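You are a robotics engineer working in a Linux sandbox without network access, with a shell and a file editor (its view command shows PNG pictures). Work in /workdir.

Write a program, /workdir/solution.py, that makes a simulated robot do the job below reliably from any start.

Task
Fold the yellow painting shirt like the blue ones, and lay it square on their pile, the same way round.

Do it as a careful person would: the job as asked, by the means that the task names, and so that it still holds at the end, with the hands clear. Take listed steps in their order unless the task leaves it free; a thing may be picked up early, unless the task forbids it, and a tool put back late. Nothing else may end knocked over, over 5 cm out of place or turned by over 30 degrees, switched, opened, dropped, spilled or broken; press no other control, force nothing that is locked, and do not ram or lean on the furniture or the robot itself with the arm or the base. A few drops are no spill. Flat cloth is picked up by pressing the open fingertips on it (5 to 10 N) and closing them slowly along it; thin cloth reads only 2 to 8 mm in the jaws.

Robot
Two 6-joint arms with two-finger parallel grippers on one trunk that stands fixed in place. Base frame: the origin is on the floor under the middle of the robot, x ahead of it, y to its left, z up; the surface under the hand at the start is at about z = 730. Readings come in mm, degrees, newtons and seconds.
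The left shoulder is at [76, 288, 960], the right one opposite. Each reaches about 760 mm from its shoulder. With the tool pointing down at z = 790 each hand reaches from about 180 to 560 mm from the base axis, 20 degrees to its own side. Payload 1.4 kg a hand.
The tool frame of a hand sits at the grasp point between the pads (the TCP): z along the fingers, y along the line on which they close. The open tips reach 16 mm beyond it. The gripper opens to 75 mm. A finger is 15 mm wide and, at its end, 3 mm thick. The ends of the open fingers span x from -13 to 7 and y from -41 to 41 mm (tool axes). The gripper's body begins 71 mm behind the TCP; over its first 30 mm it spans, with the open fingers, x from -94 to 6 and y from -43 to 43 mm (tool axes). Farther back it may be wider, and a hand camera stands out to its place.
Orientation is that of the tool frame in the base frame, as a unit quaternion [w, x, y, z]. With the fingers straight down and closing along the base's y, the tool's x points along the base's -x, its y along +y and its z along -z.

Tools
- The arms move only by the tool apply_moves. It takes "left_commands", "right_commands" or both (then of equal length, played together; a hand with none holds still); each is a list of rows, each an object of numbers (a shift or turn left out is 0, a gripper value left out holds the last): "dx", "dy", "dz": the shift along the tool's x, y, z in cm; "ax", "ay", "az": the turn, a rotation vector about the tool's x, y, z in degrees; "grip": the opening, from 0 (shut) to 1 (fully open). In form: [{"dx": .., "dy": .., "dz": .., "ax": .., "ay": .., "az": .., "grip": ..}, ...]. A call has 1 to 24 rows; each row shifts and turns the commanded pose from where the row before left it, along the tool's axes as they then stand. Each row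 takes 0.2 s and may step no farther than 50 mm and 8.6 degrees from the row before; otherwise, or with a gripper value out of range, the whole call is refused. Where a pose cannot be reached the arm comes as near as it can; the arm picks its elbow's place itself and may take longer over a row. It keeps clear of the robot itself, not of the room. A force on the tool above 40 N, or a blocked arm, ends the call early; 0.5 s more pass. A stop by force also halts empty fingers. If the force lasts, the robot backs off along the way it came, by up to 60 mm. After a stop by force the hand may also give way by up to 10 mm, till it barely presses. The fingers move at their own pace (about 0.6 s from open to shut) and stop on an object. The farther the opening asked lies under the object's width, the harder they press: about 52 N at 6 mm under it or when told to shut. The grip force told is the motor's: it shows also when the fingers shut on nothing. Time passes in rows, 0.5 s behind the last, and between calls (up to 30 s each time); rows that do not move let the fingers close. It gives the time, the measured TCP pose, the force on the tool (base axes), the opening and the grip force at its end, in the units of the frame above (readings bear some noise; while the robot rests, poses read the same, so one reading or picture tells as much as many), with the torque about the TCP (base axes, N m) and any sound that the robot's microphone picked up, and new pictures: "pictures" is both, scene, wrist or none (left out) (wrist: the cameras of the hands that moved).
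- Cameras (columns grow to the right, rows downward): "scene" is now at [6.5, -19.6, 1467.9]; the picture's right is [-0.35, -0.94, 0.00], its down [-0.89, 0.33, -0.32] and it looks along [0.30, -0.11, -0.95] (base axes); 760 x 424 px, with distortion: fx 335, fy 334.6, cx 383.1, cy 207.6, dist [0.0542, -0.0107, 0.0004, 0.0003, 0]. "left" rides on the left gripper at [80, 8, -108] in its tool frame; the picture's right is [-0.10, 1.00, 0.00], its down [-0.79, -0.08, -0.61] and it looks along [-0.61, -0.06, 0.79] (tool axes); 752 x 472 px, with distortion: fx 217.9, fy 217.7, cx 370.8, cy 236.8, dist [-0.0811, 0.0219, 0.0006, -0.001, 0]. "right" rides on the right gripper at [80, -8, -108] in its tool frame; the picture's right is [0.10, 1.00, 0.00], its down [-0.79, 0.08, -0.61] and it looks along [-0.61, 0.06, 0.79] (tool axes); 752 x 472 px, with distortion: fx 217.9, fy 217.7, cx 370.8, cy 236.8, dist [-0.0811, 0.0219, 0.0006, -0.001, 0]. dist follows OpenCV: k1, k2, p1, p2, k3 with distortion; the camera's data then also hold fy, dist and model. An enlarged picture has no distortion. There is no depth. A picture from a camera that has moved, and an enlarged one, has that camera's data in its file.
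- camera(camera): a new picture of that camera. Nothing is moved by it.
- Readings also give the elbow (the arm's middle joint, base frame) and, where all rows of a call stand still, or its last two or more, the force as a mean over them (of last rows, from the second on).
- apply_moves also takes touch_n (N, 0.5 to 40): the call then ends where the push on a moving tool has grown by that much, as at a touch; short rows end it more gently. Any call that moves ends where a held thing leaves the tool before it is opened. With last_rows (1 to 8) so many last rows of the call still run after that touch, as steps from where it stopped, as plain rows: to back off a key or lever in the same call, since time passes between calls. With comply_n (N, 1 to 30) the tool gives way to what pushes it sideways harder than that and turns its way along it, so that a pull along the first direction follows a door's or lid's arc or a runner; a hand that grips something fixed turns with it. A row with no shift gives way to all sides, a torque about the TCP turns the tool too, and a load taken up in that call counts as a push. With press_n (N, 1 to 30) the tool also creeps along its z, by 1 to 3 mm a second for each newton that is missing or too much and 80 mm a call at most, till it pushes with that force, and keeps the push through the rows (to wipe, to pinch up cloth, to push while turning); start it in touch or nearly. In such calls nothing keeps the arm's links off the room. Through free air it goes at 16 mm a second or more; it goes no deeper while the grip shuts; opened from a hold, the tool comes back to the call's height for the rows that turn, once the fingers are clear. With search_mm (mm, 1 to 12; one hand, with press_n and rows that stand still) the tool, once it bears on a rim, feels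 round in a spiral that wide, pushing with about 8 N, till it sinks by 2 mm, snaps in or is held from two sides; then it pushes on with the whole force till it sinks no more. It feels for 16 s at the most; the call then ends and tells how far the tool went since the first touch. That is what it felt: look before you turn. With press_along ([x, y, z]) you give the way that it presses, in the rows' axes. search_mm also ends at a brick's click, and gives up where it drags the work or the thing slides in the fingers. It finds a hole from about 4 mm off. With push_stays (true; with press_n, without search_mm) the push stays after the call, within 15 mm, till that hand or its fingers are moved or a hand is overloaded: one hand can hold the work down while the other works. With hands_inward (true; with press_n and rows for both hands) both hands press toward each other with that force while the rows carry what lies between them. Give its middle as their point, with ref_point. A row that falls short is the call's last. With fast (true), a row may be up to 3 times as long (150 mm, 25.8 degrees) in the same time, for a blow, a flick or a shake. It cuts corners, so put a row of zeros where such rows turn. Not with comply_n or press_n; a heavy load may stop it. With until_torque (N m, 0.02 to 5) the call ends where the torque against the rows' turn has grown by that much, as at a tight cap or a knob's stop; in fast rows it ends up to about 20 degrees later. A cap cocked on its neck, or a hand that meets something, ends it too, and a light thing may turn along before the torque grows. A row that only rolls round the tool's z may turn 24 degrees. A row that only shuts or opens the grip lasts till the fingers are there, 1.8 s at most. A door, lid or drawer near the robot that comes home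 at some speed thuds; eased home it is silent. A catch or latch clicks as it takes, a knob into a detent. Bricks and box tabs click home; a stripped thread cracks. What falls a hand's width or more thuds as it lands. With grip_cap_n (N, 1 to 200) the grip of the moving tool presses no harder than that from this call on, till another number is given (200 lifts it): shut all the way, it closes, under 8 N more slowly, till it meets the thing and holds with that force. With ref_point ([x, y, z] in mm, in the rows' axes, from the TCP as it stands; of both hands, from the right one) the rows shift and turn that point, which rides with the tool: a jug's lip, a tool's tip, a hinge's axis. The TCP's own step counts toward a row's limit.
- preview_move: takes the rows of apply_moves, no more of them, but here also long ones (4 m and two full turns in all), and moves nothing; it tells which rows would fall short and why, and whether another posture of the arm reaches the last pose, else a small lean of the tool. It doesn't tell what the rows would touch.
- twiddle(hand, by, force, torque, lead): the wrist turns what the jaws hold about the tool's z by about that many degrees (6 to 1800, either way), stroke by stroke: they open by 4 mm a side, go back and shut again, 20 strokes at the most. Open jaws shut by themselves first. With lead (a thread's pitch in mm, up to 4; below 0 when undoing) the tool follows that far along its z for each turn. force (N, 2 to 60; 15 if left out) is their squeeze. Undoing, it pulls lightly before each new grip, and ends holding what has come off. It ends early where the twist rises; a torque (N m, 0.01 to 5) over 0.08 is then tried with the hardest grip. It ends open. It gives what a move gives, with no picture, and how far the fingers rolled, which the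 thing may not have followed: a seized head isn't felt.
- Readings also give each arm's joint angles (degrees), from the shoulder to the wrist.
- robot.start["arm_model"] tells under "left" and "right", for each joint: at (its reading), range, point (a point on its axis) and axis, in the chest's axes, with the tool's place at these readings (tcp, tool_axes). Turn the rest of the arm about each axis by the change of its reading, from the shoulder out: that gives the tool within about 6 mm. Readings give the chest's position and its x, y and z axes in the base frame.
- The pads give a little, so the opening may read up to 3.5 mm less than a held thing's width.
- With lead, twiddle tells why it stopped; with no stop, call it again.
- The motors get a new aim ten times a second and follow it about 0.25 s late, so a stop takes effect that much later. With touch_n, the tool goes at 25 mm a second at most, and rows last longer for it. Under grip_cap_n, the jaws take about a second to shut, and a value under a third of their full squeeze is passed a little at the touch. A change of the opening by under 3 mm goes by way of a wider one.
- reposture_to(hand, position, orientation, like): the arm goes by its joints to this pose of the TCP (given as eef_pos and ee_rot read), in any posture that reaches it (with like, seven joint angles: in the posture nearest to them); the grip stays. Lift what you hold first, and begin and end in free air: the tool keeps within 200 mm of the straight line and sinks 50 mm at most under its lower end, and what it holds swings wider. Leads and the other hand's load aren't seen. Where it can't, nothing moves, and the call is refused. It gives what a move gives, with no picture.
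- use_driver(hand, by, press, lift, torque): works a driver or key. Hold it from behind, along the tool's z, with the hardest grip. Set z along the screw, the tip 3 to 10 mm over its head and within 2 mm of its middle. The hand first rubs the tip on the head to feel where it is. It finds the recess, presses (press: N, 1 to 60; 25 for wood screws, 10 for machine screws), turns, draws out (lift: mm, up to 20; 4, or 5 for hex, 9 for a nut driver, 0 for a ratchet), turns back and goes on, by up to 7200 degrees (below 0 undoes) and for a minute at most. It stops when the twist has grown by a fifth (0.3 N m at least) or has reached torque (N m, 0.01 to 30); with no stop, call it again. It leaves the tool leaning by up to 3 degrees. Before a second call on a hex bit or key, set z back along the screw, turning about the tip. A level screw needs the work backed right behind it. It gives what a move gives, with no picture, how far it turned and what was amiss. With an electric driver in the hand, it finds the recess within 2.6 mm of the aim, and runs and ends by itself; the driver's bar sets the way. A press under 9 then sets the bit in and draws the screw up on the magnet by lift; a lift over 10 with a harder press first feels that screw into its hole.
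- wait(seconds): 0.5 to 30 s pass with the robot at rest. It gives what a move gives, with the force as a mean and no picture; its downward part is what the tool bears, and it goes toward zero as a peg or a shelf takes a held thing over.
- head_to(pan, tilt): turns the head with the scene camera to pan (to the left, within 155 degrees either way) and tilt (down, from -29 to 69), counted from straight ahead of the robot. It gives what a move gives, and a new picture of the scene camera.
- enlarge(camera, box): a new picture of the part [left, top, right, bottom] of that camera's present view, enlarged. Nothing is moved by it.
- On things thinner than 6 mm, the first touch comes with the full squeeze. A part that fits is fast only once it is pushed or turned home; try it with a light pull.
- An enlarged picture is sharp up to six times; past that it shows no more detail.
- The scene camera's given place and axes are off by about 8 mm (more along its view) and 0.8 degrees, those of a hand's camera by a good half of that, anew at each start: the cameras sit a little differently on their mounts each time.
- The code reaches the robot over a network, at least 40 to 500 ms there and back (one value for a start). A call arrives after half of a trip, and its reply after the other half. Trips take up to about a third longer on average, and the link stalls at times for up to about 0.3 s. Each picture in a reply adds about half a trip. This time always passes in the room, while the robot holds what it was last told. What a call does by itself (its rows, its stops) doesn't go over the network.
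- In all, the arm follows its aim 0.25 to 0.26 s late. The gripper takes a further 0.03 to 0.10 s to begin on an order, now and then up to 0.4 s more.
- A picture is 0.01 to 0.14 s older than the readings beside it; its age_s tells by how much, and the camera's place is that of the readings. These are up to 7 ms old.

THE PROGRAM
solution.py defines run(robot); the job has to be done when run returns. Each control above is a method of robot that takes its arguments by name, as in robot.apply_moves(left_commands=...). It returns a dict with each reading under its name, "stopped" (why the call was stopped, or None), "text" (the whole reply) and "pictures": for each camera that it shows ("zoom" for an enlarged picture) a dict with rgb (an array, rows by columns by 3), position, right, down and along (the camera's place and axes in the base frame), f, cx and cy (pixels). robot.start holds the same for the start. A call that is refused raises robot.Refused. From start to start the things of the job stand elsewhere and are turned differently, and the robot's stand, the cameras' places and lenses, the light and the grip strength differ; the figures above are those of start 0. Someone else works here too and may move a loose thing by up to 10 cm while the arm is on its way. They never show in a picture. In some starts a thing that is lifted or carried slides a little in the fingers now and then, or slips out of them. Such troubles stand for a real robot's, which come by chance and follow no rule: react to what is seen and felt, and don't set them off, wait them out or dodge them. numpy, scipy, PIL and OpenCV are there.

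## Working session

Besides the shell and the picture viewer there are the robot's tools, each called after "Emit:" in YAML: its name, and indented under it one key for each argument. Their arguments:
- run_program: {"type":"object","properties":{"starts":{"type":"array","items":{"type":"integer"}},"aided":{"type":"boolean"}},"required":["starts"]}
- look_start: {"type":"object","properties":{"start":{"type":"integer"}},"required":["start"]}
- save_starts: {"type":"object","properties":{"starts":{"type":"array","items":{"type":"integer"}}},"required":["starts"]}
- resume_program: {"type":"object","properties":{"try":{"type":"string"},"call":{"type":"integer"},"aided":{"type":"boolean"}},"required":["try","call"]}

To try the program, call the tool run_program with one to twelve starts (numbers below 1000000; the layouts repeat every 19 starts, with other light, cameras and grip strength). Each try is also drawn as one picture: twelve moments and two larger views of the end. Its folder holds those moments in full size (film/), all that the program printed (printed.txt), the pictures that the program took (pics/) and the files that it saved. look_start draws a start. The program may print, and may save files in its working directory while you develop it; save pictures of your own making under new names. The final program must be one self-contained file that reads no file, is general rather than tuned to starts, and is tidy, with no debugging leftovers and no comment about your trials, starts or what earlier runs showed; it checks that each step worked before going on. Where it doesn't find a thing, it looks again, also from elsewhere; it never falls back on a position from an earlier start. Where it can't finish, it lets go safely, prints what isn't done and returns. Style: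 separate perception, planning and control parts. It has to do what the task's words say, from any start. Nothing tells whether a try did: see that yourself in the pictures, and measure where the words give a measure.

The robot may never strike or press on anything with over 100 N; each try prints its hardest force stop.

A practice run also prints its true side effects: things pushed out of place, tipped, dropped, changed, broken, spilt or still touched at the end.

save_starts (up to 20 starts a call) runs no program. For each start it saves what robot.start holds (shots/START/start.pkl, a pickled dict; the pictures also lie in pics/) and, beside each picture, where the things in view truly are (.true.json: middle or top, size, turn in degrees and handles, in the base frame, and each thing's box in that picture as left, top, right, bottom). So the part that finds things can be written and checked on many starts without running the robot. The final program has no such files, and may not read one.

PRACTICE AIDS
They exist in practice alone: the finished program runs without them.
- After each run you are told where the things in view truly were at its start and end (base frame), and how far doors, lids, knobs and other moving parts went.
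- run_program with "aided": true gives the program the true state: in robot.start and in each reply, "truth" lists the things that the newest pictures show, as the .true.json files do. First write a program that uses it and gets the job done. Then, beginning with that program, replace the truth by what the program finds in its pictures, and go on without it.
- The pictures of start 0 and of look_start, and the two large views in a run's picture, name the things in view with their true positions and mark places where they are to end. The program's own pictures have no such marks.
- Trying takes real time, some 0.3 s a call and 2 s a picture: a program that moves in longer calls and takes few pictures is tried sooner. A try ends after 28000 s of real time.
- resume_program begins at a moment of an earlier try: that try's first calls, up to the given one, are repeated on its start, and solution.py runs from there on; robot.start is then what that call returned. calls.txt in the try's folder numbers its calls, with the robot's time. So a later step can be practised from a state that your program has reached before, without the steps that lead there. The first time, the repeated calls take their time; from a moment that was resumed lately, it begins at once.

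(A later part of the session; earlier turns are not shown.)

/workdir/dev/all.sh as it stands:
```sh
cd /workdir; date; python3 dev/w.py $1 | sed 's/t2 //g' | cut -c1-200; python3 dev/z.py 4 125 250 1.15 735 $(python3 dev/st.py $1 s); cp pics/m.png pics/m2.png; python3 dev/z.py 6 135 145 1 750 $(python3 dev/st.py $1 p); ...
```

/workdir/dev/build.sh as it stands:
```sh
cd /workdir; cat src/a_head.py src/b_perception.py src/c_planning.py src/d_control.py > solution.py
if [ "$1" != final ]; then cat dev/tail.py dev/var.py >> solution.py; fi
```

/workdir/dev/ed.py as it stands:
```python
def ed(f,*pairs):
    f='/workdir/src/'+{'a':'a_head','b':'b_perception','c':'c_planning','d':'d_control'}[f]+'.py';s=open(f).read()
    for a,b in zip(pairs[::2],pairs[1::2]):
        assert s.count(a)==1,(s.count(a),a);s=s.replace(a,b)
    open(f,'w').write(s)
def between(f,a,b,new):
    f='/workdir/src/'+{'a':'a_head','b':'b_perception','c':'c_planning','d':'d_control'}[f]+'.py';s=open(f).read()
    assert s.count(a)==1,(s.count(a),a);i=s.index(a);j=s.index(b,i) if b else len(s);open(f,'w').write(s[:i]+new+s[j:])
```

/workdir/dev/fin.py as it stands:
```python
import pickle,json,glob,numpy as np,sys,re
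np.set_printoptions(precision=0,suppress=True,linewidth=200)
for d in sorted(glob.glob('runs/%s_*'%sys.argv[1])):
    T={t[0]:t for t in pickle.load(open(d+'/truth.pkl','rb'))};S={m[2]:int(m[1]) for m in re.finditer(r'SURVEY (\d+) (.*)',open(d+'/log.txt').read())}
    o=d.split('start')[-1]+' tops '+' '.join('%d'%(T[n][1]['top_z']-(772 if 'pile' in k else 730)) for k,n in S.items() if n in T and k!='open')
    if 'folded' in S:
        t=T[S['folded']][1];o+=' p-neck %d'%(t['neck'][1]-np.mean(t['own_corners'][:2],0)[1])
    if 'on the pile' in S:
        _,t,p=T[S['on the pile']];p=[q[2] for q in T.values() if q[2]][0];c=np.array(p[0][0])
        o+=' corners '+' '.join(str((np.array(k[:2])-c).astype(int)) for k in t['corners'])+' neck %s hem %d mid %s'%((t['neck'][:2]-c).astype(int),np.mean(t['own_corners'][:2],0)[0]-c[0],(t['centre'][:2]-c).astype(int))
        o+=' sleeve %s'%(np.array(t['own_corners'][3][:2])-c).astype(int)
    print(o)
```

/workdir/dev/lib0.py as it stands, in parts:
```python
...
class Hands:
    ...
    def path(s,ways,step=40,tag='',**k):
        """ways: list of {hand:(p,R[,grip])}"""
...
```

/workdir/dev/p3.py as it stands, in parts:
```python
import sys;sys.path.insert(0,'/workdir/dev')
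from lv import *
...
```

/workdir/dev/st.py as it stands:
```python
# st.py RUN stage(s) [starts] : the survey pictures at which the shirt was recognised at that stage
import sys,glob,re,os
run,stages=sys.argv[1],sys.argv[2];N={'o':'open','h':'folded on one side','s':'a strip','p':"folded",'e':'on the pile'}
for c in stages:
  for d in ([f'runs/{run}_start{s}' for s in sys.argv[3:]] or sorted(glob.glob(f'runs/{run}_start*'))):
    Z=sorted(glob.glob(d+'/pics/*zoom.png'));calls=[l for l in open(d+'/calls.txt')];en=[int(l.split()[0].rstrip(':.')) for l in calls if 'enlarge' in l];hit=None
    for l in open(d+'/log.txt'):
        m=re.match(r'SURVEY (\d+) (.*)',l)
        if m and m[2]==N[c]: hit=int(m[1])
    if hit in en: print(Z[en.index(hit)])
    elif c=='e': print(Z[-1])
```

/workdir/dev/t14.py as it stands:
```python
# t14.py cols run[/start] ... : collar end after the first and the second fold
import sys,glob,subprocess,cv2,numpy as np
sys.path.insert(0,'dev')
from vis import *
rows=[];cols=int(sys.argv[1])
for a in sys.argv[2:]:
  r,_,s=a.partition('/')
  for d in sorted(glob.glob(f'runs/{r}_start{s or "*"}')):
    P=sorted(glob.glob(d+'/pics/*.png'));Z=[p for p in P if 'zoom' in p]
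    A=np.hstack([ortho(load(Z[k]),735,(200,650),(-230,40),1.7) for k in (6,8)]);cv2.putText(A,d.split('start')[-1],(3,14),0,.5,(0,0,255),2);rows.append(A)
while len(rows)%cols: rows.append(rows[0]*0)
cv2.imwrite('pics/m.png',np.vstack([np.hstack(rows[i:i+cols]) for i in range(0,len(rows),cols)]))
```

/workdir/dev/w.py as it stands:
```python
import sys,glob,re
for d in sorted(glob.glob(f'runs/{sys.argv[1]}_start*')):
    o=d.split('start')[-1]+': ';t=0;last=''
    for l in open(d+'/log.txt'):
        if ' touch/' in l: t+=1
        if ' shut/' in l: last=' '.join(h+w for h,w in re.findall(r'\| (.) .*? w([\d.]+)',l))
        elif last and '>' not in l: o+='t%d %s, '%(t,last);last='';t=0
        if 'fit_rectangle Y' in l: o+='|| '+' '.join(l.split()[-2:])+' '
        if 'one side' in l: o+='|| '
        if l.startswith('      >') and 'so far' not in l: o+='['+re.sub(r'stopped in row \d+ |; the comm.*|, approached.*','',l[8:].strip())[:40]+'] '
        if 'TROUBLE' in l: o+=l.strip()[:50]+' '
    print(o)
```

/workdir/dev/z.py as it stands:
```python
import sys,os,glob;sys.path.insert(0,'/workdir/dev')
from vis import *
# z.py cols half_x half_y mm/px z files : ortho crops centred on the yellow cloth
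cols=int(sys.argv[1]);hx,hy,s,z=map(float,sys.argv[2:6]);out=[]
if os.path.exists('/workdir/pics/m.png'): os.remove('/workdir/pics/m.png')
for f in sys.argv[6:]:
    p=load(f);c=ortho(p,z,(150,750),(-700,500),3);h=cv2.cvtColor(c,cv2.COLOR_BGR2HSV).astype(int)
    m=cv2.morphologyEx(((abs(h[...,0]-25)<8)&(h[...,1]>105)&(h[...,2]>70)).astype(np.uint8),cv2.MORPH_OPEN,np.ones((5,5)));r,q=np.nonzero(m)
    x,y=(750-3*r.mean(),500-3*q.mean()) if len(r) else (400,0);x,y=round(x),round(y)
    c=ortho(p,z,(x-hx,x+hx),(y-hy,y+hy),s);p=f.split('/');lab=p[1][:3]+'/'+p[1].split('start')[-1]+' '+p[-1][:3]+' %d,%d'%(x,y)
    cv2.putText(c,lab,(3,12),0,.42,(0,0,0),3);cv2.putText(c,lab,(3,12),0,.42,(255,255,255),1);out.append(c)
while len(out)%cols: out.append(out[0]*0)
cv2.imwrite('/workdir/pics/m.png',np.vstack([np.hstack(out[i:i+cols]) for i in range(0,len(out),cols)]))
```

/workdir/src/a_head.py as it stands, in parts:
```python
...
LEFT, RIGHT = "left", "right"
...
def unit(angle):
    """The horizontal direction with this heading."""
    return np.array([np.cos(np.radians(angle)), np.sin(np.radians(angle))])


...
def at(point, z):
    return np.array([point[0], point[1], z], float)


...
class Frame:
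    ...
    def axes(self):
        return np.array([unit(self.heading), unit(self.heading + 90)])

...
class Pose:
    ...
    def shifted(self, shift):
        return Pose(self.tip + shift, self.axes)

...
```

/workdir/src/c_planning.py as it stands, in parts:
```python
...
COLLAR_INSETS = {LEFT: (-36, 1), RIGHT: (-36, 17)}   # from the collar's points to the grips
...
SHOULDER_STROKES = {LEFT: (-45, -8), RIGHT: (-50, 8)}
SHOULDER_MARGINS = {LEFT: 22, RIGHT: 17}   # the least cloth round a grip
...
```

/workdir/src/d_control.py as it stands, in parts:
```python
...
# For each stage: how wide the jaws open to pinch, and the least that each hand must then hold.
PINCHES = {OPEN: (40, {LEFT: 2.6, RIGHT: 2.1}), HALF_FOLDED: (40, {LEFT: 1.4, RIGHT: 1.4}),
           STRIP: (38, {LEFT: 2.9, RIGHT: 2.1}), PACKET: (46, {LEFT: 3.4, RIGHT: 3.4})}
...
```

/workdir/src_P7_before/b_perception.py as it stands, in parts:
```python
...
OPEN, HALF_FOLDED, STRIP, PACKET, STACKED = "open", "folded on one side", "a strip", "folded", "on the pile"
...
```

View /workdir/pics/m.png

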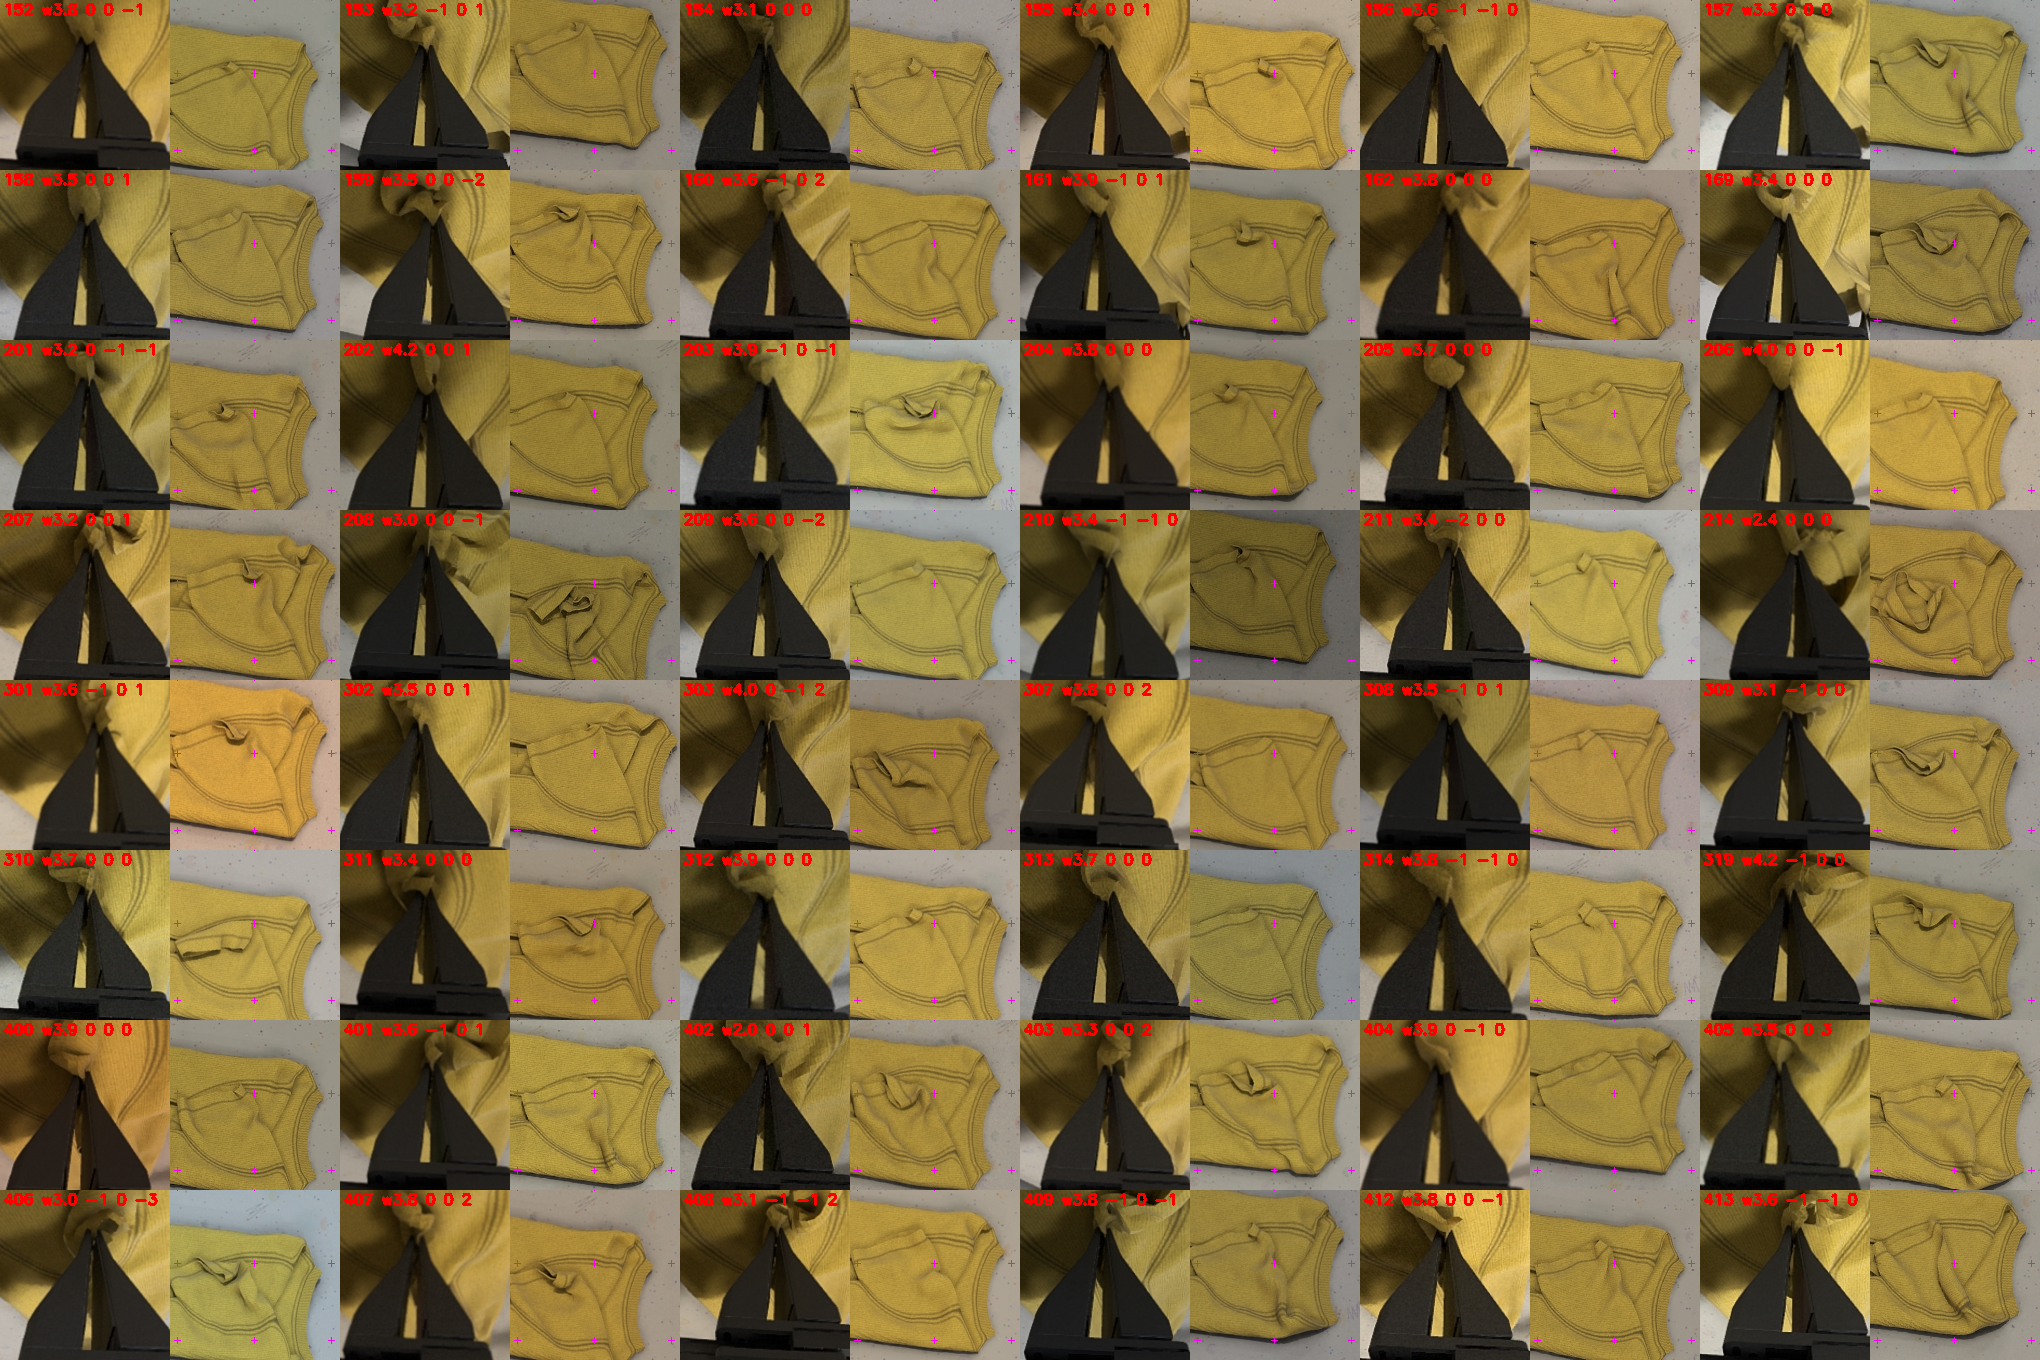

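```bash
cd /workdir && for r in 017 018 019 020 021 022 023 024 025 026 027 028; do f=$(ls -d runs/${r}_* | head -1)/solution.py; echo $r $(grep -hE "^(COLLAR_INSETS|SHOULDER_INSET|SHOULDER_INSETS|CROSS_WAY|SHOULDER_STROKES) =" $f | sed 's/ *#.*//') $(grep -oE "STRIP: \([0-9]+, \{" $f) ; sed -n '/^_wrap(.side_edges/,$p' $f | grep -E "^_[A-Z]" | cut -c1-250; done; echo; for r in 025 026 027 028 029 030 032; do python3 dev/w.py $r | sed 's/t2 //g' | awk -F'\\|\\|' '{split($1,a,":"); printf "%s:%s", a[1], $3}'; echo; done
```

```text
017 CROSS_WAY = ((345, 110), (250, 130), (170, 130), (110, 85), (50, 28))
018 CROSS_WAY = ((345, 110), (250, 130), (170, 130), (110, 85), (50, 28))
019
020 CROSS_WAY = ((345, 110), (250, 130), (160, 130), (90, 85), (24, 28))
021 COLLAR_INSETS = {LEFT: (-36, -7), RIGHT: (-38, 12)} SHOULDER_STROKES = {LEFT: (-30, -8), RIGHT: (-28, 16)} CROSS_WAY = ((230, 130), (130, 130), (50, 85), (-16, 28))
022 COLLAR_INSETS = {LEFT: (-36, -7), RIGHT: (-38, 12)} SHOULDER_STROKES = {LEFT: (-30, -8), RIGHT: (-28, 16)} CROSS_WAY = ((230, 130), (130, 130), (50, 85), (-16, 28))
023 COLLAR_INSETS = {LEFT: (-36, -7), RIGHT: (-38, 12)} SHOULDER_STROKES = {LEFT: (-30, -8), RIGHT: (-28, 16)} CROSS_WAY = ((230, 130), (130, 130), (70, 85), (10, 28))
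024 COLLAR_INSETS = {LEFT: (-36, -7), RIGHT: (-38, 12)} SHOULDER_STROKES = {LEFT: (-30, -8), RIGHT: (-28, 16)} CROSS_WAY = ((230, 130), (130, 130), (62, 85), (0, 28)) STRIP: (38, {
025 COLLAR_INSETS = {LEFT: (-36, 1), RIGHT: (-36, 17)} SHOULDER_STROKES = {LEFT: (-45, -10), RIGHT: (-44, 24)} CROSS_WAY = ((230, 130, 0.3), (120, 124, 0.7), (62, 85, 1), (-6, 28, 1)) STRIP: (38, {
_A={}
_P=dict(PINCHES);_P[HALF_FOLDED]=(38,{LEFT:1.2,RIGHT:1.2})
_B=dict(PINCHES=_P,FLAP_INSETS={LEFT:(24,20),RIGHT:(-5,29)},FLAP_ENDS={LEFT:(-94,12),RIGHT:(-4,20)})
_C=dict(_B,FLAP_YAWS={LEFT:(0,0),RIGHT:(180,180)})
_VARIANTS={i:(_A,_B,_C)[i%3] for i in range(19)}
026 COLLAR_INSETS = {LEFT: (-36, 1), RIGHT: (-36, 17)} SHOULDER_STROKES = {LEFT: (-45, -10), RIGHT: (-48, 12)} CROSS_WAY = ((230, 130, 0.3), (120, 124, 0.7), (62, 85, 1), (-13, 28, 1)) STRIP: (38, {
_A={}
_P=dict(PINCHES);_P[HALF_FOLDED]=(40,{LEFT:1.4,RIGHT:2.6})
_B=dict(PINCHES=_P,SHOULDER_YAWS={LEFT:(85,95),RIGHT:(125,95)},SHOULDER_STROKES={LEFT:(-45,-8),RIGHT:(-50,8)})
_VARIANTS={i:(_A,_B)[i%2] for i in range(19)}
027 COLLAR_INSETS = {LEFT: (-36, 1), RIGHT: (-36, 17)} SHOULDER_STROKES = {LEFT: (-45, -8), RIGHT: (-50, 8)} CROSS_WAY = ((230, 130, 0.3), (120, 124, 0.7), (62, 85, 1), (-11, 28, 1)) STRIP: (38, {
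_A={}
_B=dict(FLAP_YAWS={LEFT:(0,0),RIGHT:(178,198)},FLAP_INSETS={LEFT:(24,19),RIGHT:(2,35)},FLAP_ENDS={LEFT:(-76,12),RIGHT:(-44,20)})
_VARIANTS={i:(_A,_B)[i%2] for i in range(19)}
028 COLLAR_INSETS = {LEFT: (-36, 1), RIGHT: (-36, 17)} SHOULDER_STROKES = {LEFT: (-45, -8), RIGHT: (-50, 8)} CROSS_WAY = ((230, 130, 0.3), (120, 124, 0.7), (62, 85, 1), (-11, 28, 1)) STRIP: (38, {
_A={}
_B=dict(FLAP_YAWS={LEFT:(0,0),RIGHT:(180,148)},FLAP_ENDS={LEFT:(-76,12),RIGHT:(-18,20)})
_VARIANTS={i:(_A,_B)[i%2] for i in range(19)}

100: 101: l1.8 r1.8, 102: 103: 104: l3.2 r1.7, 105: 106: 107: l2.5 r2.3, 108: 109: 110: l2.3 r2.5, 111: 
112: l3.5 r3.8, 113: l3.1 r2.7, 114: l3.8 r3.5, 115: l3.8 r3.5, 116: l3.5 r3.3, 117: l3.9 r2.0, r3.2, 118: l4.1 r4.1, 119: l3.6 r3.6, 120: l4.2 r3.6, 121: l3.3 r3.6, 122: l4.0 r3.6, 123: l4.5 r3.5, 
124: l3.3 r4.0, 125: l3.8 r2.4, 126: l4.4 r3.6, 127: l3.5 r3.2, 128: l3.8 r3.8, 129: l3.1 r3.9, 130: l3.3 r3.7, 131: l3.4 r3.0, 134: l3.8 r1.9, 138: l3.3 r2.4, 140: l3.2 r2.3, 150: l3.8 r4.0, 
152: l4.6 r3.8, 153: l3.2 r3.6, 154: l3.7 r3.1, 155: l3.8 r3.8, 156: l4.1 r3.6, 157: l3.7 r3.3, 158: l3.5 r3.5, 159: l3.2 r3.6, 160: l4.3 r4.0, 161: l4.1 r3.9, 162: l4.3 r3.8, 169: l3.1 r3.4, 
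201: l4.1 r3.2, 202: l4.0 r4.2, 203: l3.6 r3.9, 204: l4.5 r3.8, 205: l4.1 r3.7, 206: l3.4 r4.0, 207: l3.4 r3.2, 208: l3.5 r3.0, 209: l4.4 r3.6, 210: l3.2 r3.6, 211: l3.4 r3.4, 214: l4.1 r2.4, 
301: l3.6 r3.6, 302: l3.6 r3.5, 303: l3.2 r4.0, 307: l3.2 r4.2, 308: l3.4 r3.6, 309: l4.2 r3.1, 310: l3.7 r3.7, 311: l3.8 r3.4, 312: l4.2 r4.1, 313: l3.7 r3.7, 314: l4.3 r3.8, 319: l3.2 r4.2, 
400: l3.0 r3.9, 401: l3.0 r3.6, 402: l3.3 r2.0, 403: l4.4 r3.3, 404: l4.2 r4.0, 405: l4.1 r3.5, 406: l3.2 r3.2, 407: l3.8 r3.8, 408: l3.5 r3.1, 409: l4.3 r3.8, 412: l3.5 r3.8, 413: l4.3 r3.6, 
```

```bash
cd /workdir && python3 dev/t14.py 6 026/117 028/157 028/162 032/401 032/405 032/409 032/413 027/124 029/207 028/160 030/303 028/161; grep -A14 "folded on one side" runs/026_start117/log.txt | tail -12 | cut -c1-150
```

```text
     locate_hand [-1.3 -4.3 -1.1] [ 1.  -0.2  0.2] q0.95
32 80s touch/pinch | l [397. 242. 772.] F[0. 0. 3.] w40.5 | r [280. -48. 773.] F[-4. -6.  1.] w40.1
33 82s touch/pinch | l [395. 242. 747.] F[-0.  0.  4.] w40.3 | r [279. -48. 749.] F[ 0. -0.  5.] w40.1
     miss [-0.3  0.6  0.2] [-0.6  0.3 -0.8] elbow 115.3 108.2
34 83s shut/pinch | l [394. 242. 747.] F[3. 0. 3.] w40.3 | r [279. -48. 748.] F[1. 1. 6.] w40.1
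35 85s shut/pinch | l [398. 242. 747.] F[ 2. -1.  4.] w3.9 | r [278. -48. 749.] F[-1.  0.  6.] w2.8
36 87s shut/pinch | l [394. 243. 757.] F[ 2. -1. -1.] w3.9 | r [280. -48. 760.] F[ 2.  2. -1.] w2.0
37 88s pinch/take | r [279. -48. 760.] F[ 0.  1. -1.] w40.0
38 90s touch/pinch | r [280. -46. 775.] F[-1.  1.  1.] w45.0
39 91s touch/pinch | r [278. -50. 749.] F[-0.  1.  5.] w45.0
     miss [-1.3 -1.9 -1. ] elbow 109.0
40 92s shut/pinch | r [278. -50. 748.] F[-1. -1.  6.] w45.0
```

View /workdir/pics/m.png

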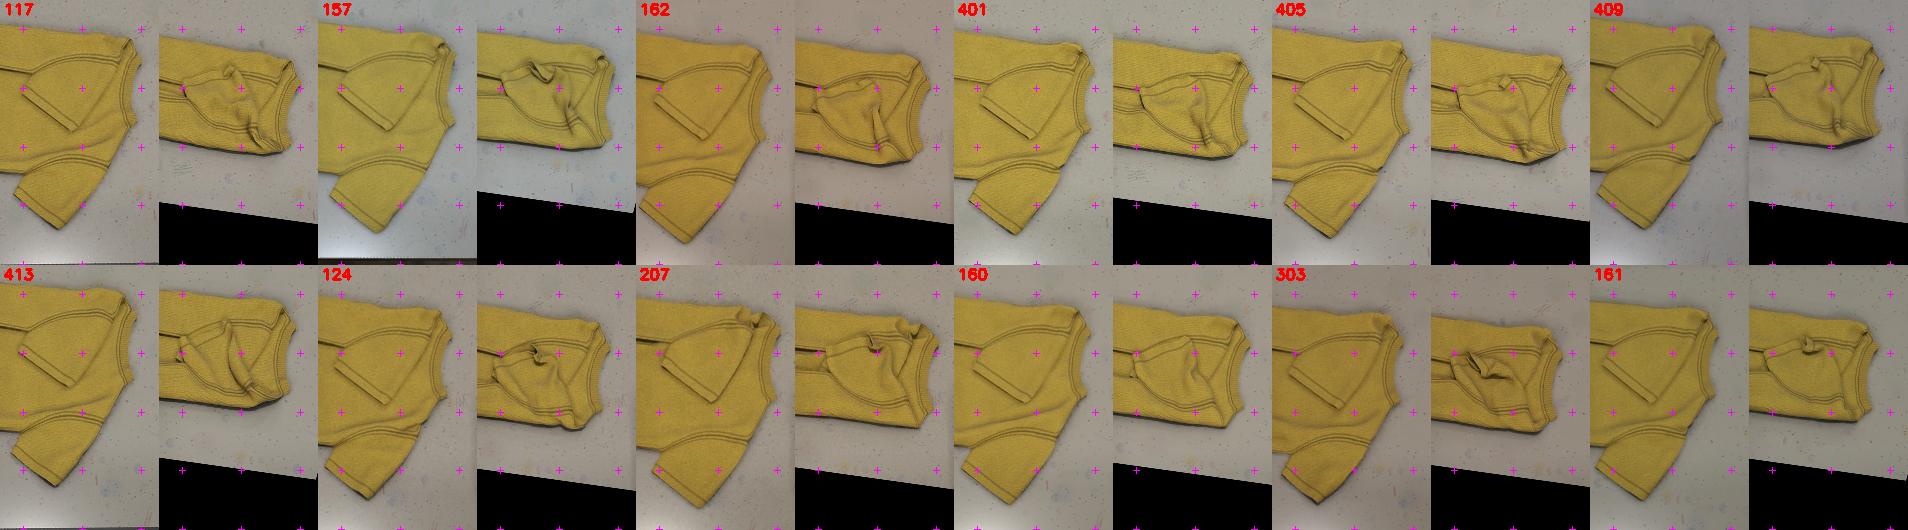

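```bash
cd /workdir && cp -r src src_P7 && cat > /tmp/e.py <<'E'
import sys;sys.path.insert(0,'/workdir/dev')
from ed import *
ed('d','HALF_FOLDED: (40, {LEFT: 1.4, RIGHT: 1.4})','HALF_FOLDED: (40, {LEFT: 1.4, RIGHT: 3.15})')
E
python3 /tmp/e.py; cat > dev/var.py <<'E'
class _SF(SecondFold):
    def turned(self,hand,angle):
        k=super().turned(hand,angle)
        return k.shifted(at(-14*(1-unit(angle)[0])/2*self.shirt.axes[0],0)) if hand==RIGHT else k
_A=dict(COLLAR_INSETS={LEFT:(-45,1),RIGHT:(-39,17)},PINCHES={**PINCHES,STRIP:(44,{LEFT:3.2,RIGHT:2.1})},SHOULDER_MARGINS={LEFT:24,RIGHT:19},SHOULDER_STROKES={LEFT:(-54,-8),RIGHT:(-53,8)})
_B=dict(_A,SecondFold=_SF)
_VARIANTS={i:(_A,_B)[i%2] for i in range(19)}
E
sh dev/build.sh; for s in 1998 1995 1002 214 208 402 1999 1001 1009 405 162 413; do echo -n "$s:$((s%19%2)) "; done
```

```text
1998:1 1995:0 1002:0 214:1 208:0 402:1 1999:0 1001:1 1009:0 405:0 162:0 413:0 
```

Emit:
run_program:
  starts: [1998,1995,1002,214,208,402,1999,1001,1009,405,157,404]
  aided: true

```text
start 1998: the program ran to its end; ended at 188 s after 95 calls; force stops 0; side effects: none; picture: runs/037_start1998/film.png
truly, at the start (base frame, mm): yellow painting shirt middle [490.0, 10.0, 732.0], its own corners (two of the hem, then the upper outer ends) [[261.0, 180.0, 732.0], [256.0, -153.0, 732.0], [601.0, -244.0, 733.0], [608.0, 260.0, 733.0]], the middle of its top edge [693.0, 7.0, 732.0], 100% lying open; folded painting shirt middle [358.0, -483.0, 761.0], turned -89.0 degrees; folded painting shirt middle [356.0, -480.0, 740.0], turned -91.0 degrees
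truly, at the end (base frame, mm): yellow painting shirt middle [345.0, -477.0, 784.0], its own corners (two of the hem, then the upper outer ends) [[414.0, -453.0, 780.0], [413.0, -497.0, 785.0], [395.0, -425.0, 788.0], [390.0, -470.0, 778.0]], the middle of its top edge [466.0, -474.0, 773.0], 28% lying open; folded painting shirt middle [356.0, -485.0, 761.0], turned -90.0 degrees; folded painting shirt middle [356.0, -480.0, 740.0], turned -92.0 degrees
truly, parts that move: door lever turns from 0 (shut) to 40 (open) degrees: -0 at the start, -0 to -0 on the way, -0 at the end
Done: the shirt lies folded on the pile.

start 1995: the program ran to its end; ended at 187 s after 90 calls; force stops 0; side effects: none; picture: runs/037_start1995/film.png
truly, at the start (base frame, mm): yellow painting shirt middle [406.0, -83.0, 732.0], its own corners (two of the hem, then the upper outer ends) [[167.0, 73.0, 732.0], [182.0, -260.0, 732.0], [532.0, -330.0, 733.0], [509.0, 174.0, 733.0]], the middle of its top edge [609.0, -74.0, 732.0], 100% lying open; folded painting shirt middle [308.0, -483.0, 761.0], turned -89.0 degrees; folded painting shirt middle [306.0, -480.0, 740.0], turned -91.0 degrees
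truly, at the end (base frame, mm): yellow painting shirt middle [292.0, -478.0, 783.0], its own corners (two of the hem, then the upper outer ends) [[361.0, -458.0, 779.0], [362.0, -497.0, 780.0], [346.0, -431.0, 788.0], [327.0, -498.0, 776.0]], the middle of its top edge [412.0, -486.0, 773.0], 29% lying open; folded painting shirt middle [308.0, -483.0, 761.0], turned -89.0 degrees; folded painting shirt middle [306.0, -480.0, 740.0], turned -91.0 degrees
Done: the shirt lies folded on the pile.

start 1002: the program ran to its end; ended at 186 s after 89 calls; force stops 0; side effects: none; picture: runs/037_start1002/film.png
truly, at the start (base frame, mm): yellow painting shirt middle [470.0, 62.0, 732.0], its own corners (two of the hem, then the upper outer ends) [[217.0, 193.0, 732.0], [265.0, -136.0, 732.0], [620.0, -171.0, 733.0], [547.0, 328.0, 733.0]], the middle of its top edge [671.0, 91.0, 732.0], 100% lying open; folded painting shirt middle [358.0, -383.0, 761.0], turned -89.0 degrees; folded painting shirt middle [356.0, -380.0, 740.0], turned -91.0 degrees
truly, at the end (base frame, mm): yellow painting shirt middle [340.0, -380.0, 787.0], its own corners (two of the hem, then the upper outer ends) [[416.0, -355.0, 778.0], [433.0, -392.0, 776.0], [369.0, -338.0, 786.0], [357.0, -349.0, 783.0]], the middle of its top edge [463.0, -378.0, 773.0], 27% lying open; folded painting shirt middle [356.0, -385.0, 761.0], turned -90.0 degrees; folded painting shirt middle [356.0, -380.0, 740.0], turned -91.0 degrees
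truly, parts that move: door lever turns from 0 (shut) to 40 (open) degrees: -0 at the start, -0 to -0 on the way, -0 at the end
Done: the shirt lies folded on the pile.

start 214: the program ran to its end; ended at 193 s after 101 calls; force stops 0; side effects: none; picture: runs/037_start214/film.png
truly, at the start (base frame, mm): yellow painting shirt middle [488.0, 108.0, 732.0], its own corners (two of the hem, then the upper outer ends) [[242.0, 251.0, 732.0], [274.0, -80.0, 732.0], [626.0, -133.0, 733.0], [578.0, 370.0, 733.0]], the middle of its top edge [690.0, 127.0, 732.0], 100% lying open; folded painting shirt middle [408.0, -383.0, 761.0], turned -89.0 degrees; folded painting shirt middle [406.0, -380.0, 740.0], turned -91.0 degrees
truly, at the end (base frame, mm): yellow painting shirt middle [388.0, -385.0, 783.0], its own corners (two of the hem, then the upper outer ends) [[440.0, -333.0, 781.0], [455.0, -368.0, 776.0], [441.0, -328.0, 789.0], [391.0, -409.0, 780.0]], the middle of its top edge [521.0, -388.0, 773.0], 30% lying open; folded painting shirt middle [408.0, -383.0, 761.0], turned -89.0 degrees; folded painting shirt middle [406.0, -380.0, 740.0], turned -91.0 degrees
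truly, parts that move: door lever turns from 0 (shut) to 40 (open) degrees: -0 at the start, -0 to -0 on the way, -0 at the end
Done: the shirt lies folded on the pile.

start 208: the program ran to its end; ended at 195 s after 89 calls; force stops 0; side effects: none; picture: runs/037_start208/film.png
truly, at the start (base frame, mm): yellow painting shirt middle [480.0, 33.0, 732.0], its own corners (two of the hem, then the upper outer ends) [[263.0, 219.0, 732.0], [235.0, -113.0, 732.0], [573.0, -228.0, 733.0], [616.0, 275.0, 733.0]], the middle of its top edge [682.0, 16.0, 732.0], 100% lying open; folded painting shirt middle [358.0, -433.0, 761.0], turned -89.0 degrees; folded painting shirt middle [356.0, -430.0, 740.0], turned -91.0 degrees
truly, at the end (base frame, mm): yellow painting shirt middle [343.0, -425.0, 784.0], its own corners (two of the hem, then the upper outer ends) [[407.0, -376.0, 782.0], [408.0, -442.0, 780.0], [400.0, -376.0, 792.0], [377.0, -436.0, 776.0]], the middle of its top edge [463.0, -423.0, 773.0], 28% lying open; folded painting shirt middle [357.0, -434.0, 761.0], turned -89.0 degrees; folded painting shirt middle [356.0, -430.0, 740.0], turned -91.0 degrees
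truly, parts that move: door lever turns from 0 (shut) to 40 (open) degrees: -0 at the start, -0 to -0 on the way, -0 at the end
Done: the shirt lies folded on the pile.

start 402: the program ran to its end; ended at 184 s after 90 calls; force stops 0; side effects: none; picture: runs/037_start402/film.png
truly, at the start (base frame, mm): yellow painting shirt middle [490.0, 10.0, 732.0], its own corners (two of the hem, then the upper outer ends) [[261.0, 180.0, 732.0], [256.0, -153.0, 732.0], [601.0, -244.0, 733.0], [608.0, 260.0, 733.0]], the middle of its top edge [693.0, 7.0, 732.0], 100% lying open; folded painting shirt middle [358.0, -483.0, 761.0], turned -89.0 degrees; folded painting shirt middle [356.0, -480.0, 740.0], turned -91.0 degrees
truly, at the end (base frame, mm): yellow painting shirt middle [348.0, -475.0, 784.0], its own corners (two of the hem, then the upper outer ends) [[421.0, -442.0, 782.0], [419.0, -517.0, 783.0], [398.0, -430.0, 792.0], [375.0, -494.0, 778.0]], the middle of its top edge [466.0, -479.0, 773.0], 28% lying open; folded painting shirt middle [356.0, -484.0, 761.0], turned -90.0 degrees; folded painting shirt middle [355.0, -480.0, 740.0], turned -92.0 degrees
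truly, parts that move: door lever turns from 0 (shut) to 40 (open) degrees: -0 at the start, -0 to -0 on the way, -0 at the end
Done: the shirt lies folded on the pile.

start 1999: the program ran to its end; ended at 210 s after 98 calls; force stops 0; side effects: none; picture: runs/037_start1999/film.png
truly, at the start (base frame, mm): yellow painting shirt middle [440.0, 7.0, 732.0], its own corners (two of the hem, then the upper outer ends) [[201.0, 162.0, 732.0], [217.0, -170.0, 732.0], [567.0, -239.0, 732.0], [542.0, 265.0, 733.0]], the middle of its top edge [643.0, 17.0, 732.0], 100% lying open; folded painting shirt middle [308.0, -483.0, 761.0], turned -89.0 degrees; folded painting shirt middle [306.0, -480.0, 740.0], turned -91.0 degrees
truly, at the end (base frame, mm): yellow painting shirt middle [295.0, -477.0, 783.0], its own corners (two of the hem, then the upper outer ends) [[364.0, -466.0, 779.0], [357.0, -503.0, 784.0], [347.0, -423.0, 786.0], [331.0, -505.0, 780.0]], the middle of its top edge [415.0, -476.0, 773.0], 28% lying open; folded painting shirt middle [308.0, -483.0, 761.0], turned -89.0 degrees; folded painting shirt middle [306.0, -480.0, 740.0], turned -91.0 degrees; door lever middle [-11.0, 501.0, 1021.0], turned to -0.0 degrees (shut 0.0, open 40.0)
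truly, parts that move: door lever turns from 0 (shut) to 40 (open) degrees: -0 at the start, -0 to -0 on the way, -0 at the end
Looking again: a place was out of reach
Done: the shirt lies folded on the pile.

start 1001: the program ran to its end; ended at 194 s after 88 calls; force stops 0; side effects: none; picture: runs/037_start1001/film.png
truly, at the start (base frame, mm): yellow painting shirt middle [414.0, 172.0, 732.0], its own corners (two of the hem, then the upper outer ends) [[190.0, 347.0, 732.0], [176.0, 15.0, 732.0], [519.0, -85.0, 733.0], [539.0, 419.0, 733.0]], the middle of its top edge [617.0, 163.0, 732.0], 100% lying open; folded painting shirt middle [308.0, -333.0, 761.0], turned -89.0 degrees; folded painting shirt middle [306.0, -330.0, 740.0], turned -91.0 degrees
truly, at the end (base frame, mm): yellow painting shirt middle [287.0, -334.0, 784.0], its own corners (two of the hem, then the upper outer ends) [[359.0, -315.0, 781.0], [360.0, -354.0, 786.0], [343.0, -284.0, 789.0], [275.0, -346.0, 777.0]], the middle of its top edge [404.0, -318.0, 773.0], 27% lying open; folded painting shirt middle [308.0, -333.0, 761.0], turned -89.0 degrees; folded painting shirt middle [306.0, -330.0, 740.0], turned -91.0 degrees
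truly, parts that move: door lever turns from 0 (shut) to 40 (open) degrees: -0 at the start, -0 to -0 on the way, -0 at the end
Done: the shirt lies folded on the pile.

start 1009: the program ran to its end; ended at 217 s after 95 calls; force stops 0; side effects: none; picture: runs/037_start1009/film.png
truly, at the start (base frame, mm): yellow painting shirt middle [470.0, -23.0, 732.0], its own corners (two of the hem, then the upper outer ends) [[263.0, 173.0, 732.0], [218.0, -156.0, 732.0], [549.0, -289.0, 733.0], [618.0, 211.0, 733.0]], the middle of its top edge [671.0, -51.0, 732.0], 100% lying open; folded painting shirt middle [358.0, -483.0, 761.0], turned -89.0 degrees; folded painting shirt middle [356.0, -480.0, 740.0], turned -91.0 degrees
truly, at the end (base frame, mm): yellow painting shirt middle [342.0, -480.0, 785.0], its own corners (two of the hem, then the upper outer ends) [[414.0, -443.0, 781.0], [416.0, -514.0, 785.0], [387.0, -421.0, 791.0], [323.0, -423.0, 782.0]], the middle of its top edge [461.0, -470.0, 773.0], 27% lying open; folded painting shirt middle [357.0, -483.0, 761.0], turned -89.0 degrees; folded painting shirt middle [356.0, -480.0, 740.0], turned -92.0 degrees
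truly, parts that move: door lever turns from 0 (shut) to 40 (open) degrees: -0 at the start, -0 to -0 on the way, -0 at the end
Done: the shirt lies folded on the pile.

start 405: the program ran to its end; ended at 184 s after 89 calls; force stops 0; side effects: none; picture: runs/037_start405/film.png
truly, at the start (base frame, mm): yellow painting shirt middle [428.0, -54.0, 732.0], its own corners (two of the hem, then the upper outer ends) [[220.0, 141.0, 732.0], [177.0, -189.0, 732.0], [509.0, -319.0, 733.0], [574.0, 181.0, 733.0]], the middle of its top edge [629.0, -80.0, 732.0], 100% lying open; folded painting shirt middle [308.0, -483.0, 761.0], turned -89.0 degrees; folded painting shirt middle [306.0, -480.0, 740.0], turned -91.0 degrees
truly, at the end (base frame, mm): yellow painting shirt middle [296.0, -475.0, 784.0], its own corners (two of the hem, then the upper outer ends) [[361.0, -457.0, 780.0], [361.0, -487.0, 779.0], [353.0, -426.0, 788.0], [329.0, -499.0, 780.0]], the middle of its top edge [419.0, -476.0, 773.0], 29% lying open; folded painting shirt middle [307.0, -483.0, 761.0], turned -89.0 degrees; folded painting shirt middle [306.0, -480.0, 740.0], turned -91.0 degrees
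Done: the shirt lies folded on the pile.

start 157: the program ran to its end; ended at 194 s after 95 calls; force stops 0; side effects: none; picture: runs/037_start157/film.png
truly, at the start (base frame, mm): yellow painting shirt middle [488.0, 107.0, 732.0], its own corners (two of the hem, then the upper outer ends) [[242.0, 251.0, 732.0], [274.0, -80.0, 732.0], [626.0, -133.0, 733.0], [578.0, 369.0, 733.0]], the middle of its top edge [690.0, 127.0, 732.0], 100% lying open; folded painting shirt middle [408.0, -383.0, 761.0], turned -89.0 degrees; folded painting shirt middle [406.0, -380.0, 740.0], turned -91.0 degrees
truly, at the end (base frame, mm): yellow painting shirt middle [395.0, -379.0, 785.0], its own corners (two of the hem, then the upper outer ends) [[455.0, -356.0, 779.0], [470.0, -382.0, 781.0], [437.0, -318.0, 787.0], [411.0, -376.0, 776.0]], the middle of its top edge [515.0, -363.0, 778.0], 27% lying open; folded painting shirt middle [407.0, -384.0, 761.0], turned -89.0 degrees; folded painting shirt middle [406.0, -380.0, 740.0], turned -91.0 degrees
truly, parts that move: door lever turns from 0 (shut) to 40 (open) degrees: -0 at the start, -0 to -0 on the way, -0 at the end
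Done: the shirt lies folded on the pile.

start 404: the program ran to its end; ended at 203 s after 101 calls; force stops 0; side effects: none; picture: runs/037_start404/film.png
truly, at the start (base frame, mm): yellow painting shirt middle [488.0, 108.0, 732.0], its own corners (two of the hem, then the upper outer ends) [[242.0, 251.0, 732.0], [274.0, -80.0, 732.0], [626.0, -133.0, 733.0], [578.0, 370.0, 733.0]], the middle of its top edge [690.0, 127.0, 732.0], 100% lying open; folded painting shirt middle [408.0, -383.0, 761.0], turned -89.0 degrees; folded painting shirt middle [406.0, -380.0, 740.0], turned -91.0 degrees
truly, at the end (base frame, mm): yellow painting shirt middle [392.0, -381.0, 785.0], its own corners (two of the hem, then the upper outer ends) [[459.0, -350.0, 781.0], [457.0, -396.0, 785.0], [441.0, -327.0, 793.0], [381.0, -349.0, 782.0]], the middle of its top edge [517.0, -383.0, 773.0], 27% lying open; folded painting shirt middle [407.0, -385.0, 761.0], turned -90.0 degrees; folded painting shirt middle [406.0, -380.0, 740.0], turned -91.0 degrees
truly, parts that move: door lever turns from 0 (shut) to 40 (open) degrees: -0 at the start, -0 to -0 on the way, -0 at the end
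Done: the shirt lies folded on the pile.
```

```bash
cd /workdir && sh dev/all.sh 037; python3 dev/fin.py 037 | sed 's/corners.*neck/neck/'; grep -B3 -A3 "out of reach," runs/037_start1999/log.txt | cut -c1-220; cat > dev/three.sh <<'E'
cd /workdir; python3 - <<'P'
import cv2,numpy as np
S,P,E=[cv2.imread(f'pics/{n}.png') for n in('m2','m1','m')]
def cut(im,c,r): h,w=im.shape[0]//r,im.shape[1]//c;return [im[i*h:i*h+h,j*w:j*w+w] for i in range(r) for j in range(c)]
f=lambda a:cv2.resize(a,(int(a.shape[1]*190/a.shape[0]),190),interpolation=cv2.INTER_AREA)
T=[np.hstack([f(s[:,200:]),f(p),f(e)]) for s,p,e in zip(cut(S,4,3),cut(P,6,2),cut(E,6,2))]
cv2.imwrite('pics/m3.png',np.vstack([np.hstack(T[i:i+3]) for i in range(0,12,3)]))
P
E
sh dev/three.sh
```

```text
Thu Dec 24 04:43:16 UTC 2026
1001: l4.2 r3.6, || || l3.9 r3.6, || h-99.4 425x174 l6.2 r3.6, || h80.6 214x181 l8.1 r4.8, || h3.5 215x186 
1002: l2.6 r3.4, || || l3.4 r3.6, || h-97.6 414x173 l5.2 r4.9, || h93.1 215x185 l6.5 r3.4, || h2.8 205x186 
1009: l4.0 r3.1, || || l3.7 r3.1, r3.3, || h-103.0 429x159 l4.6 r6.2, || h80.3 227x174 l6.6 r5.1, || h9.6 212x182 
157: l3.3 r3.3, || || l4.1 r3.3, || h-99.4 422x172 l2.6 r3.3, l4.4, || h78.1 219x179 l7.0 r7.0, || h5.4 212x181 
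1995: l3.4 r3.5, || || l4.5 r3.7, || h-98.9 423x178 l3.7 r4.2, || h92.8 224x181 l7.8 r6.1, || h-0.1 217x188 
1998: l4.0 r3.6, || || l3.4 r4.0, || h-98.3 425x175 l2.9 r4.7, l4.0, || h89.1 228x177 l7.7 r7.2, || h4.3 215x186 
1999: l4.2 r3.5, || || l3.2 r3.5, || h-98.6 423x173 l3.2 r4.2, || h102.8 220x174 [left hand out of reach] [left hand out of reach] [right hand out of reach] TROUBLE a place was out of reach || h102.8 
208: l4.1 r3.2, || || l3.7 r3.2, || h-105.4 422x174 l5.5 r4.4, || h80.9 221x182 l7.4 r6.4, || h4.9 213x187 
214: l3.4 r3.4, || || l4.1 r2.4, r3.1, || h-100.5 424x166 l2.0 r3.4, l3.4, || h79.1 232x187 l6.8 r6.8, || h6.2 226x199 
402: l4.0 r3.5, || || l3.3 r4.0, || h-98.0 426x174 l4.4 r3.3, || h87.0 227x171 l7.7 r6.4, || h1.4 215x184 
404: l3.6 r3.6, || || l3.2 r3.1, r3.1, || h-100.3 424x172 l2.9 r3.2, l4.0, || h86.3 221x177 l6.9 r7.0, || h3.1 216x186 
405: l3.9 r3.9, || || l3.2 r3.7, || h-100.1 425x175 l3.5 r3.0, || h87.0 230x175 l7.1 r6.9, || h1.8 222x181 
1001 tops 19 34 38 33 p-neck 43 neck [96 15] hem 51 mid [-21  -1] sleeve [-33 -13]
1002 tops 30 43 57 52 p-neck 48 neck [105   5] hem 66 mid [-18   3] sleeve [-1 34]
1009 tops 25 34 35 37 p-neck 53 neck [103  13] hem 57 mid [-16   3] sleeve [-35  60]
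157 tops 23 42 33 34 p-neck 55 neck [107  20] hem 54 mid [-13   4] sleeve [3 7]
1995 tops 23 30 44 34 p-neck 50 neck [104  -3] hem 53 mid [-16   5] sleeve [ 19 -15]
1998 tops 22 31 38 34 p-neck 56 neck [108   9] hem 55 mid [-13   6] sleeve [32 13]
1999 tops 25 28 43 32 p-neck 55 neck [107   7] hem 52 mid [-13   6] sleeve [ 23 -22]
208 tops 23 29 37 41 p-neck 53 neck [105  10] hem 49 mid [-15   8] sleeve [19 -3]
214 tops 21 35 37 32 p-neck 65 neck [113  -5] hem 39 mid [-20  -2] sleeve [-17 -26]
402 tops 20 30 35 35 p-neck 55 neck [108   4] hem 62 mid [-10   8] sleeve [ 17 -11]
404 tops 21 40 44 35 p-neck 53 neck [109   0] hem 50 mid [-16   2] sleeve [-27  34]
405 tops 26 24 33 35 p-neck 56 neck [111   7] hem 53 mid [-12   8] sleeve [ 21 -16]
SURVEY 65 folded
     fit_rectangle B [ 291.9 -495.7] h0.1 217x182
68 149s travel/take | l [475.  15. 828.] F[ 2. -2.  2.] w46.1 | r [603.  36. 828.] F[-11.  -6.   1.] w46.1
      > left hand out of reach, approached as far as the arm can: row 21 (row 21: the arm would meet the other arm; short by 6.0 mm and 0.0 degrees)
     locate_hand [-3.   9.3 -0.5] [ 0.1  0.2 -0.7] q1.00
     locate_hand [-5.1 -0.7 -1.1] [-0.  -0.1  0.3] q0.99
71 152s touch/pinch | l [476.  14. 827.] F[1. 1. 1.] w46.1 | r [603.  37. 831.] F[-3. -2.  0.] w46.1
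      > left hand out of reach, approached as far as the arm can: row 1 (row 1: the arm would meet the other arm; short by 14.0 mm and 0.0 degrees)
      > right hand out of reach, approached as far as the arm can: row 1 (row 1: the arm would meet the other arm; short by 12.0 mm and 1.0 degrees)
TROUBLE a place was out of reach
72 160s travel/park | l [268. 362. 982.] F[-0. -1. -2.] w46.1 | r [ 159. -542.  977.] F[ 0.  1. -2.] w46.1
     fit_rectangle Y [528.3 106.3] h102.8 220x174
--
82 176s shut/pinch | l [482.   9. 754.] F[ 3. -3.  5.] w46.1 | r [607.  45. 764.] F[ 1. -1.  7.] w46.1
83 178s shut/pinch | l [485.  11. 755.] F[-1.  2.  5.] w8.3 | r [603.  48. 764.] F[0. 1. 6.] w6.1
84 179s shut/pinch | l [485.  11. 760.] F[ 0.  0. -0.] w8.0 | r [602.  47. 769.] F[-12.  -6.   3.] w5.8
      > left hand out of reach, approached as far as the arm can: row 3 (row 3: the arm would meet the other arm; short by 8.0 mm and 1.0 degrees)
     lies_elsewhere False area 35797 [2.5 9.9]
86 189s carry/stack | l [ 304. -334.  837.] F[ 3. -8. -1.] w7.7 | r [ 415. -414.  834.] F[ 0.  2. -3.] w5.8
87 192s carry/stack | l [ 227. -411.  820.] F[-2.  4.  1.] w7.4 | r [ 220. -551.  821.] F[0. 1. 4.] w5.1
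```

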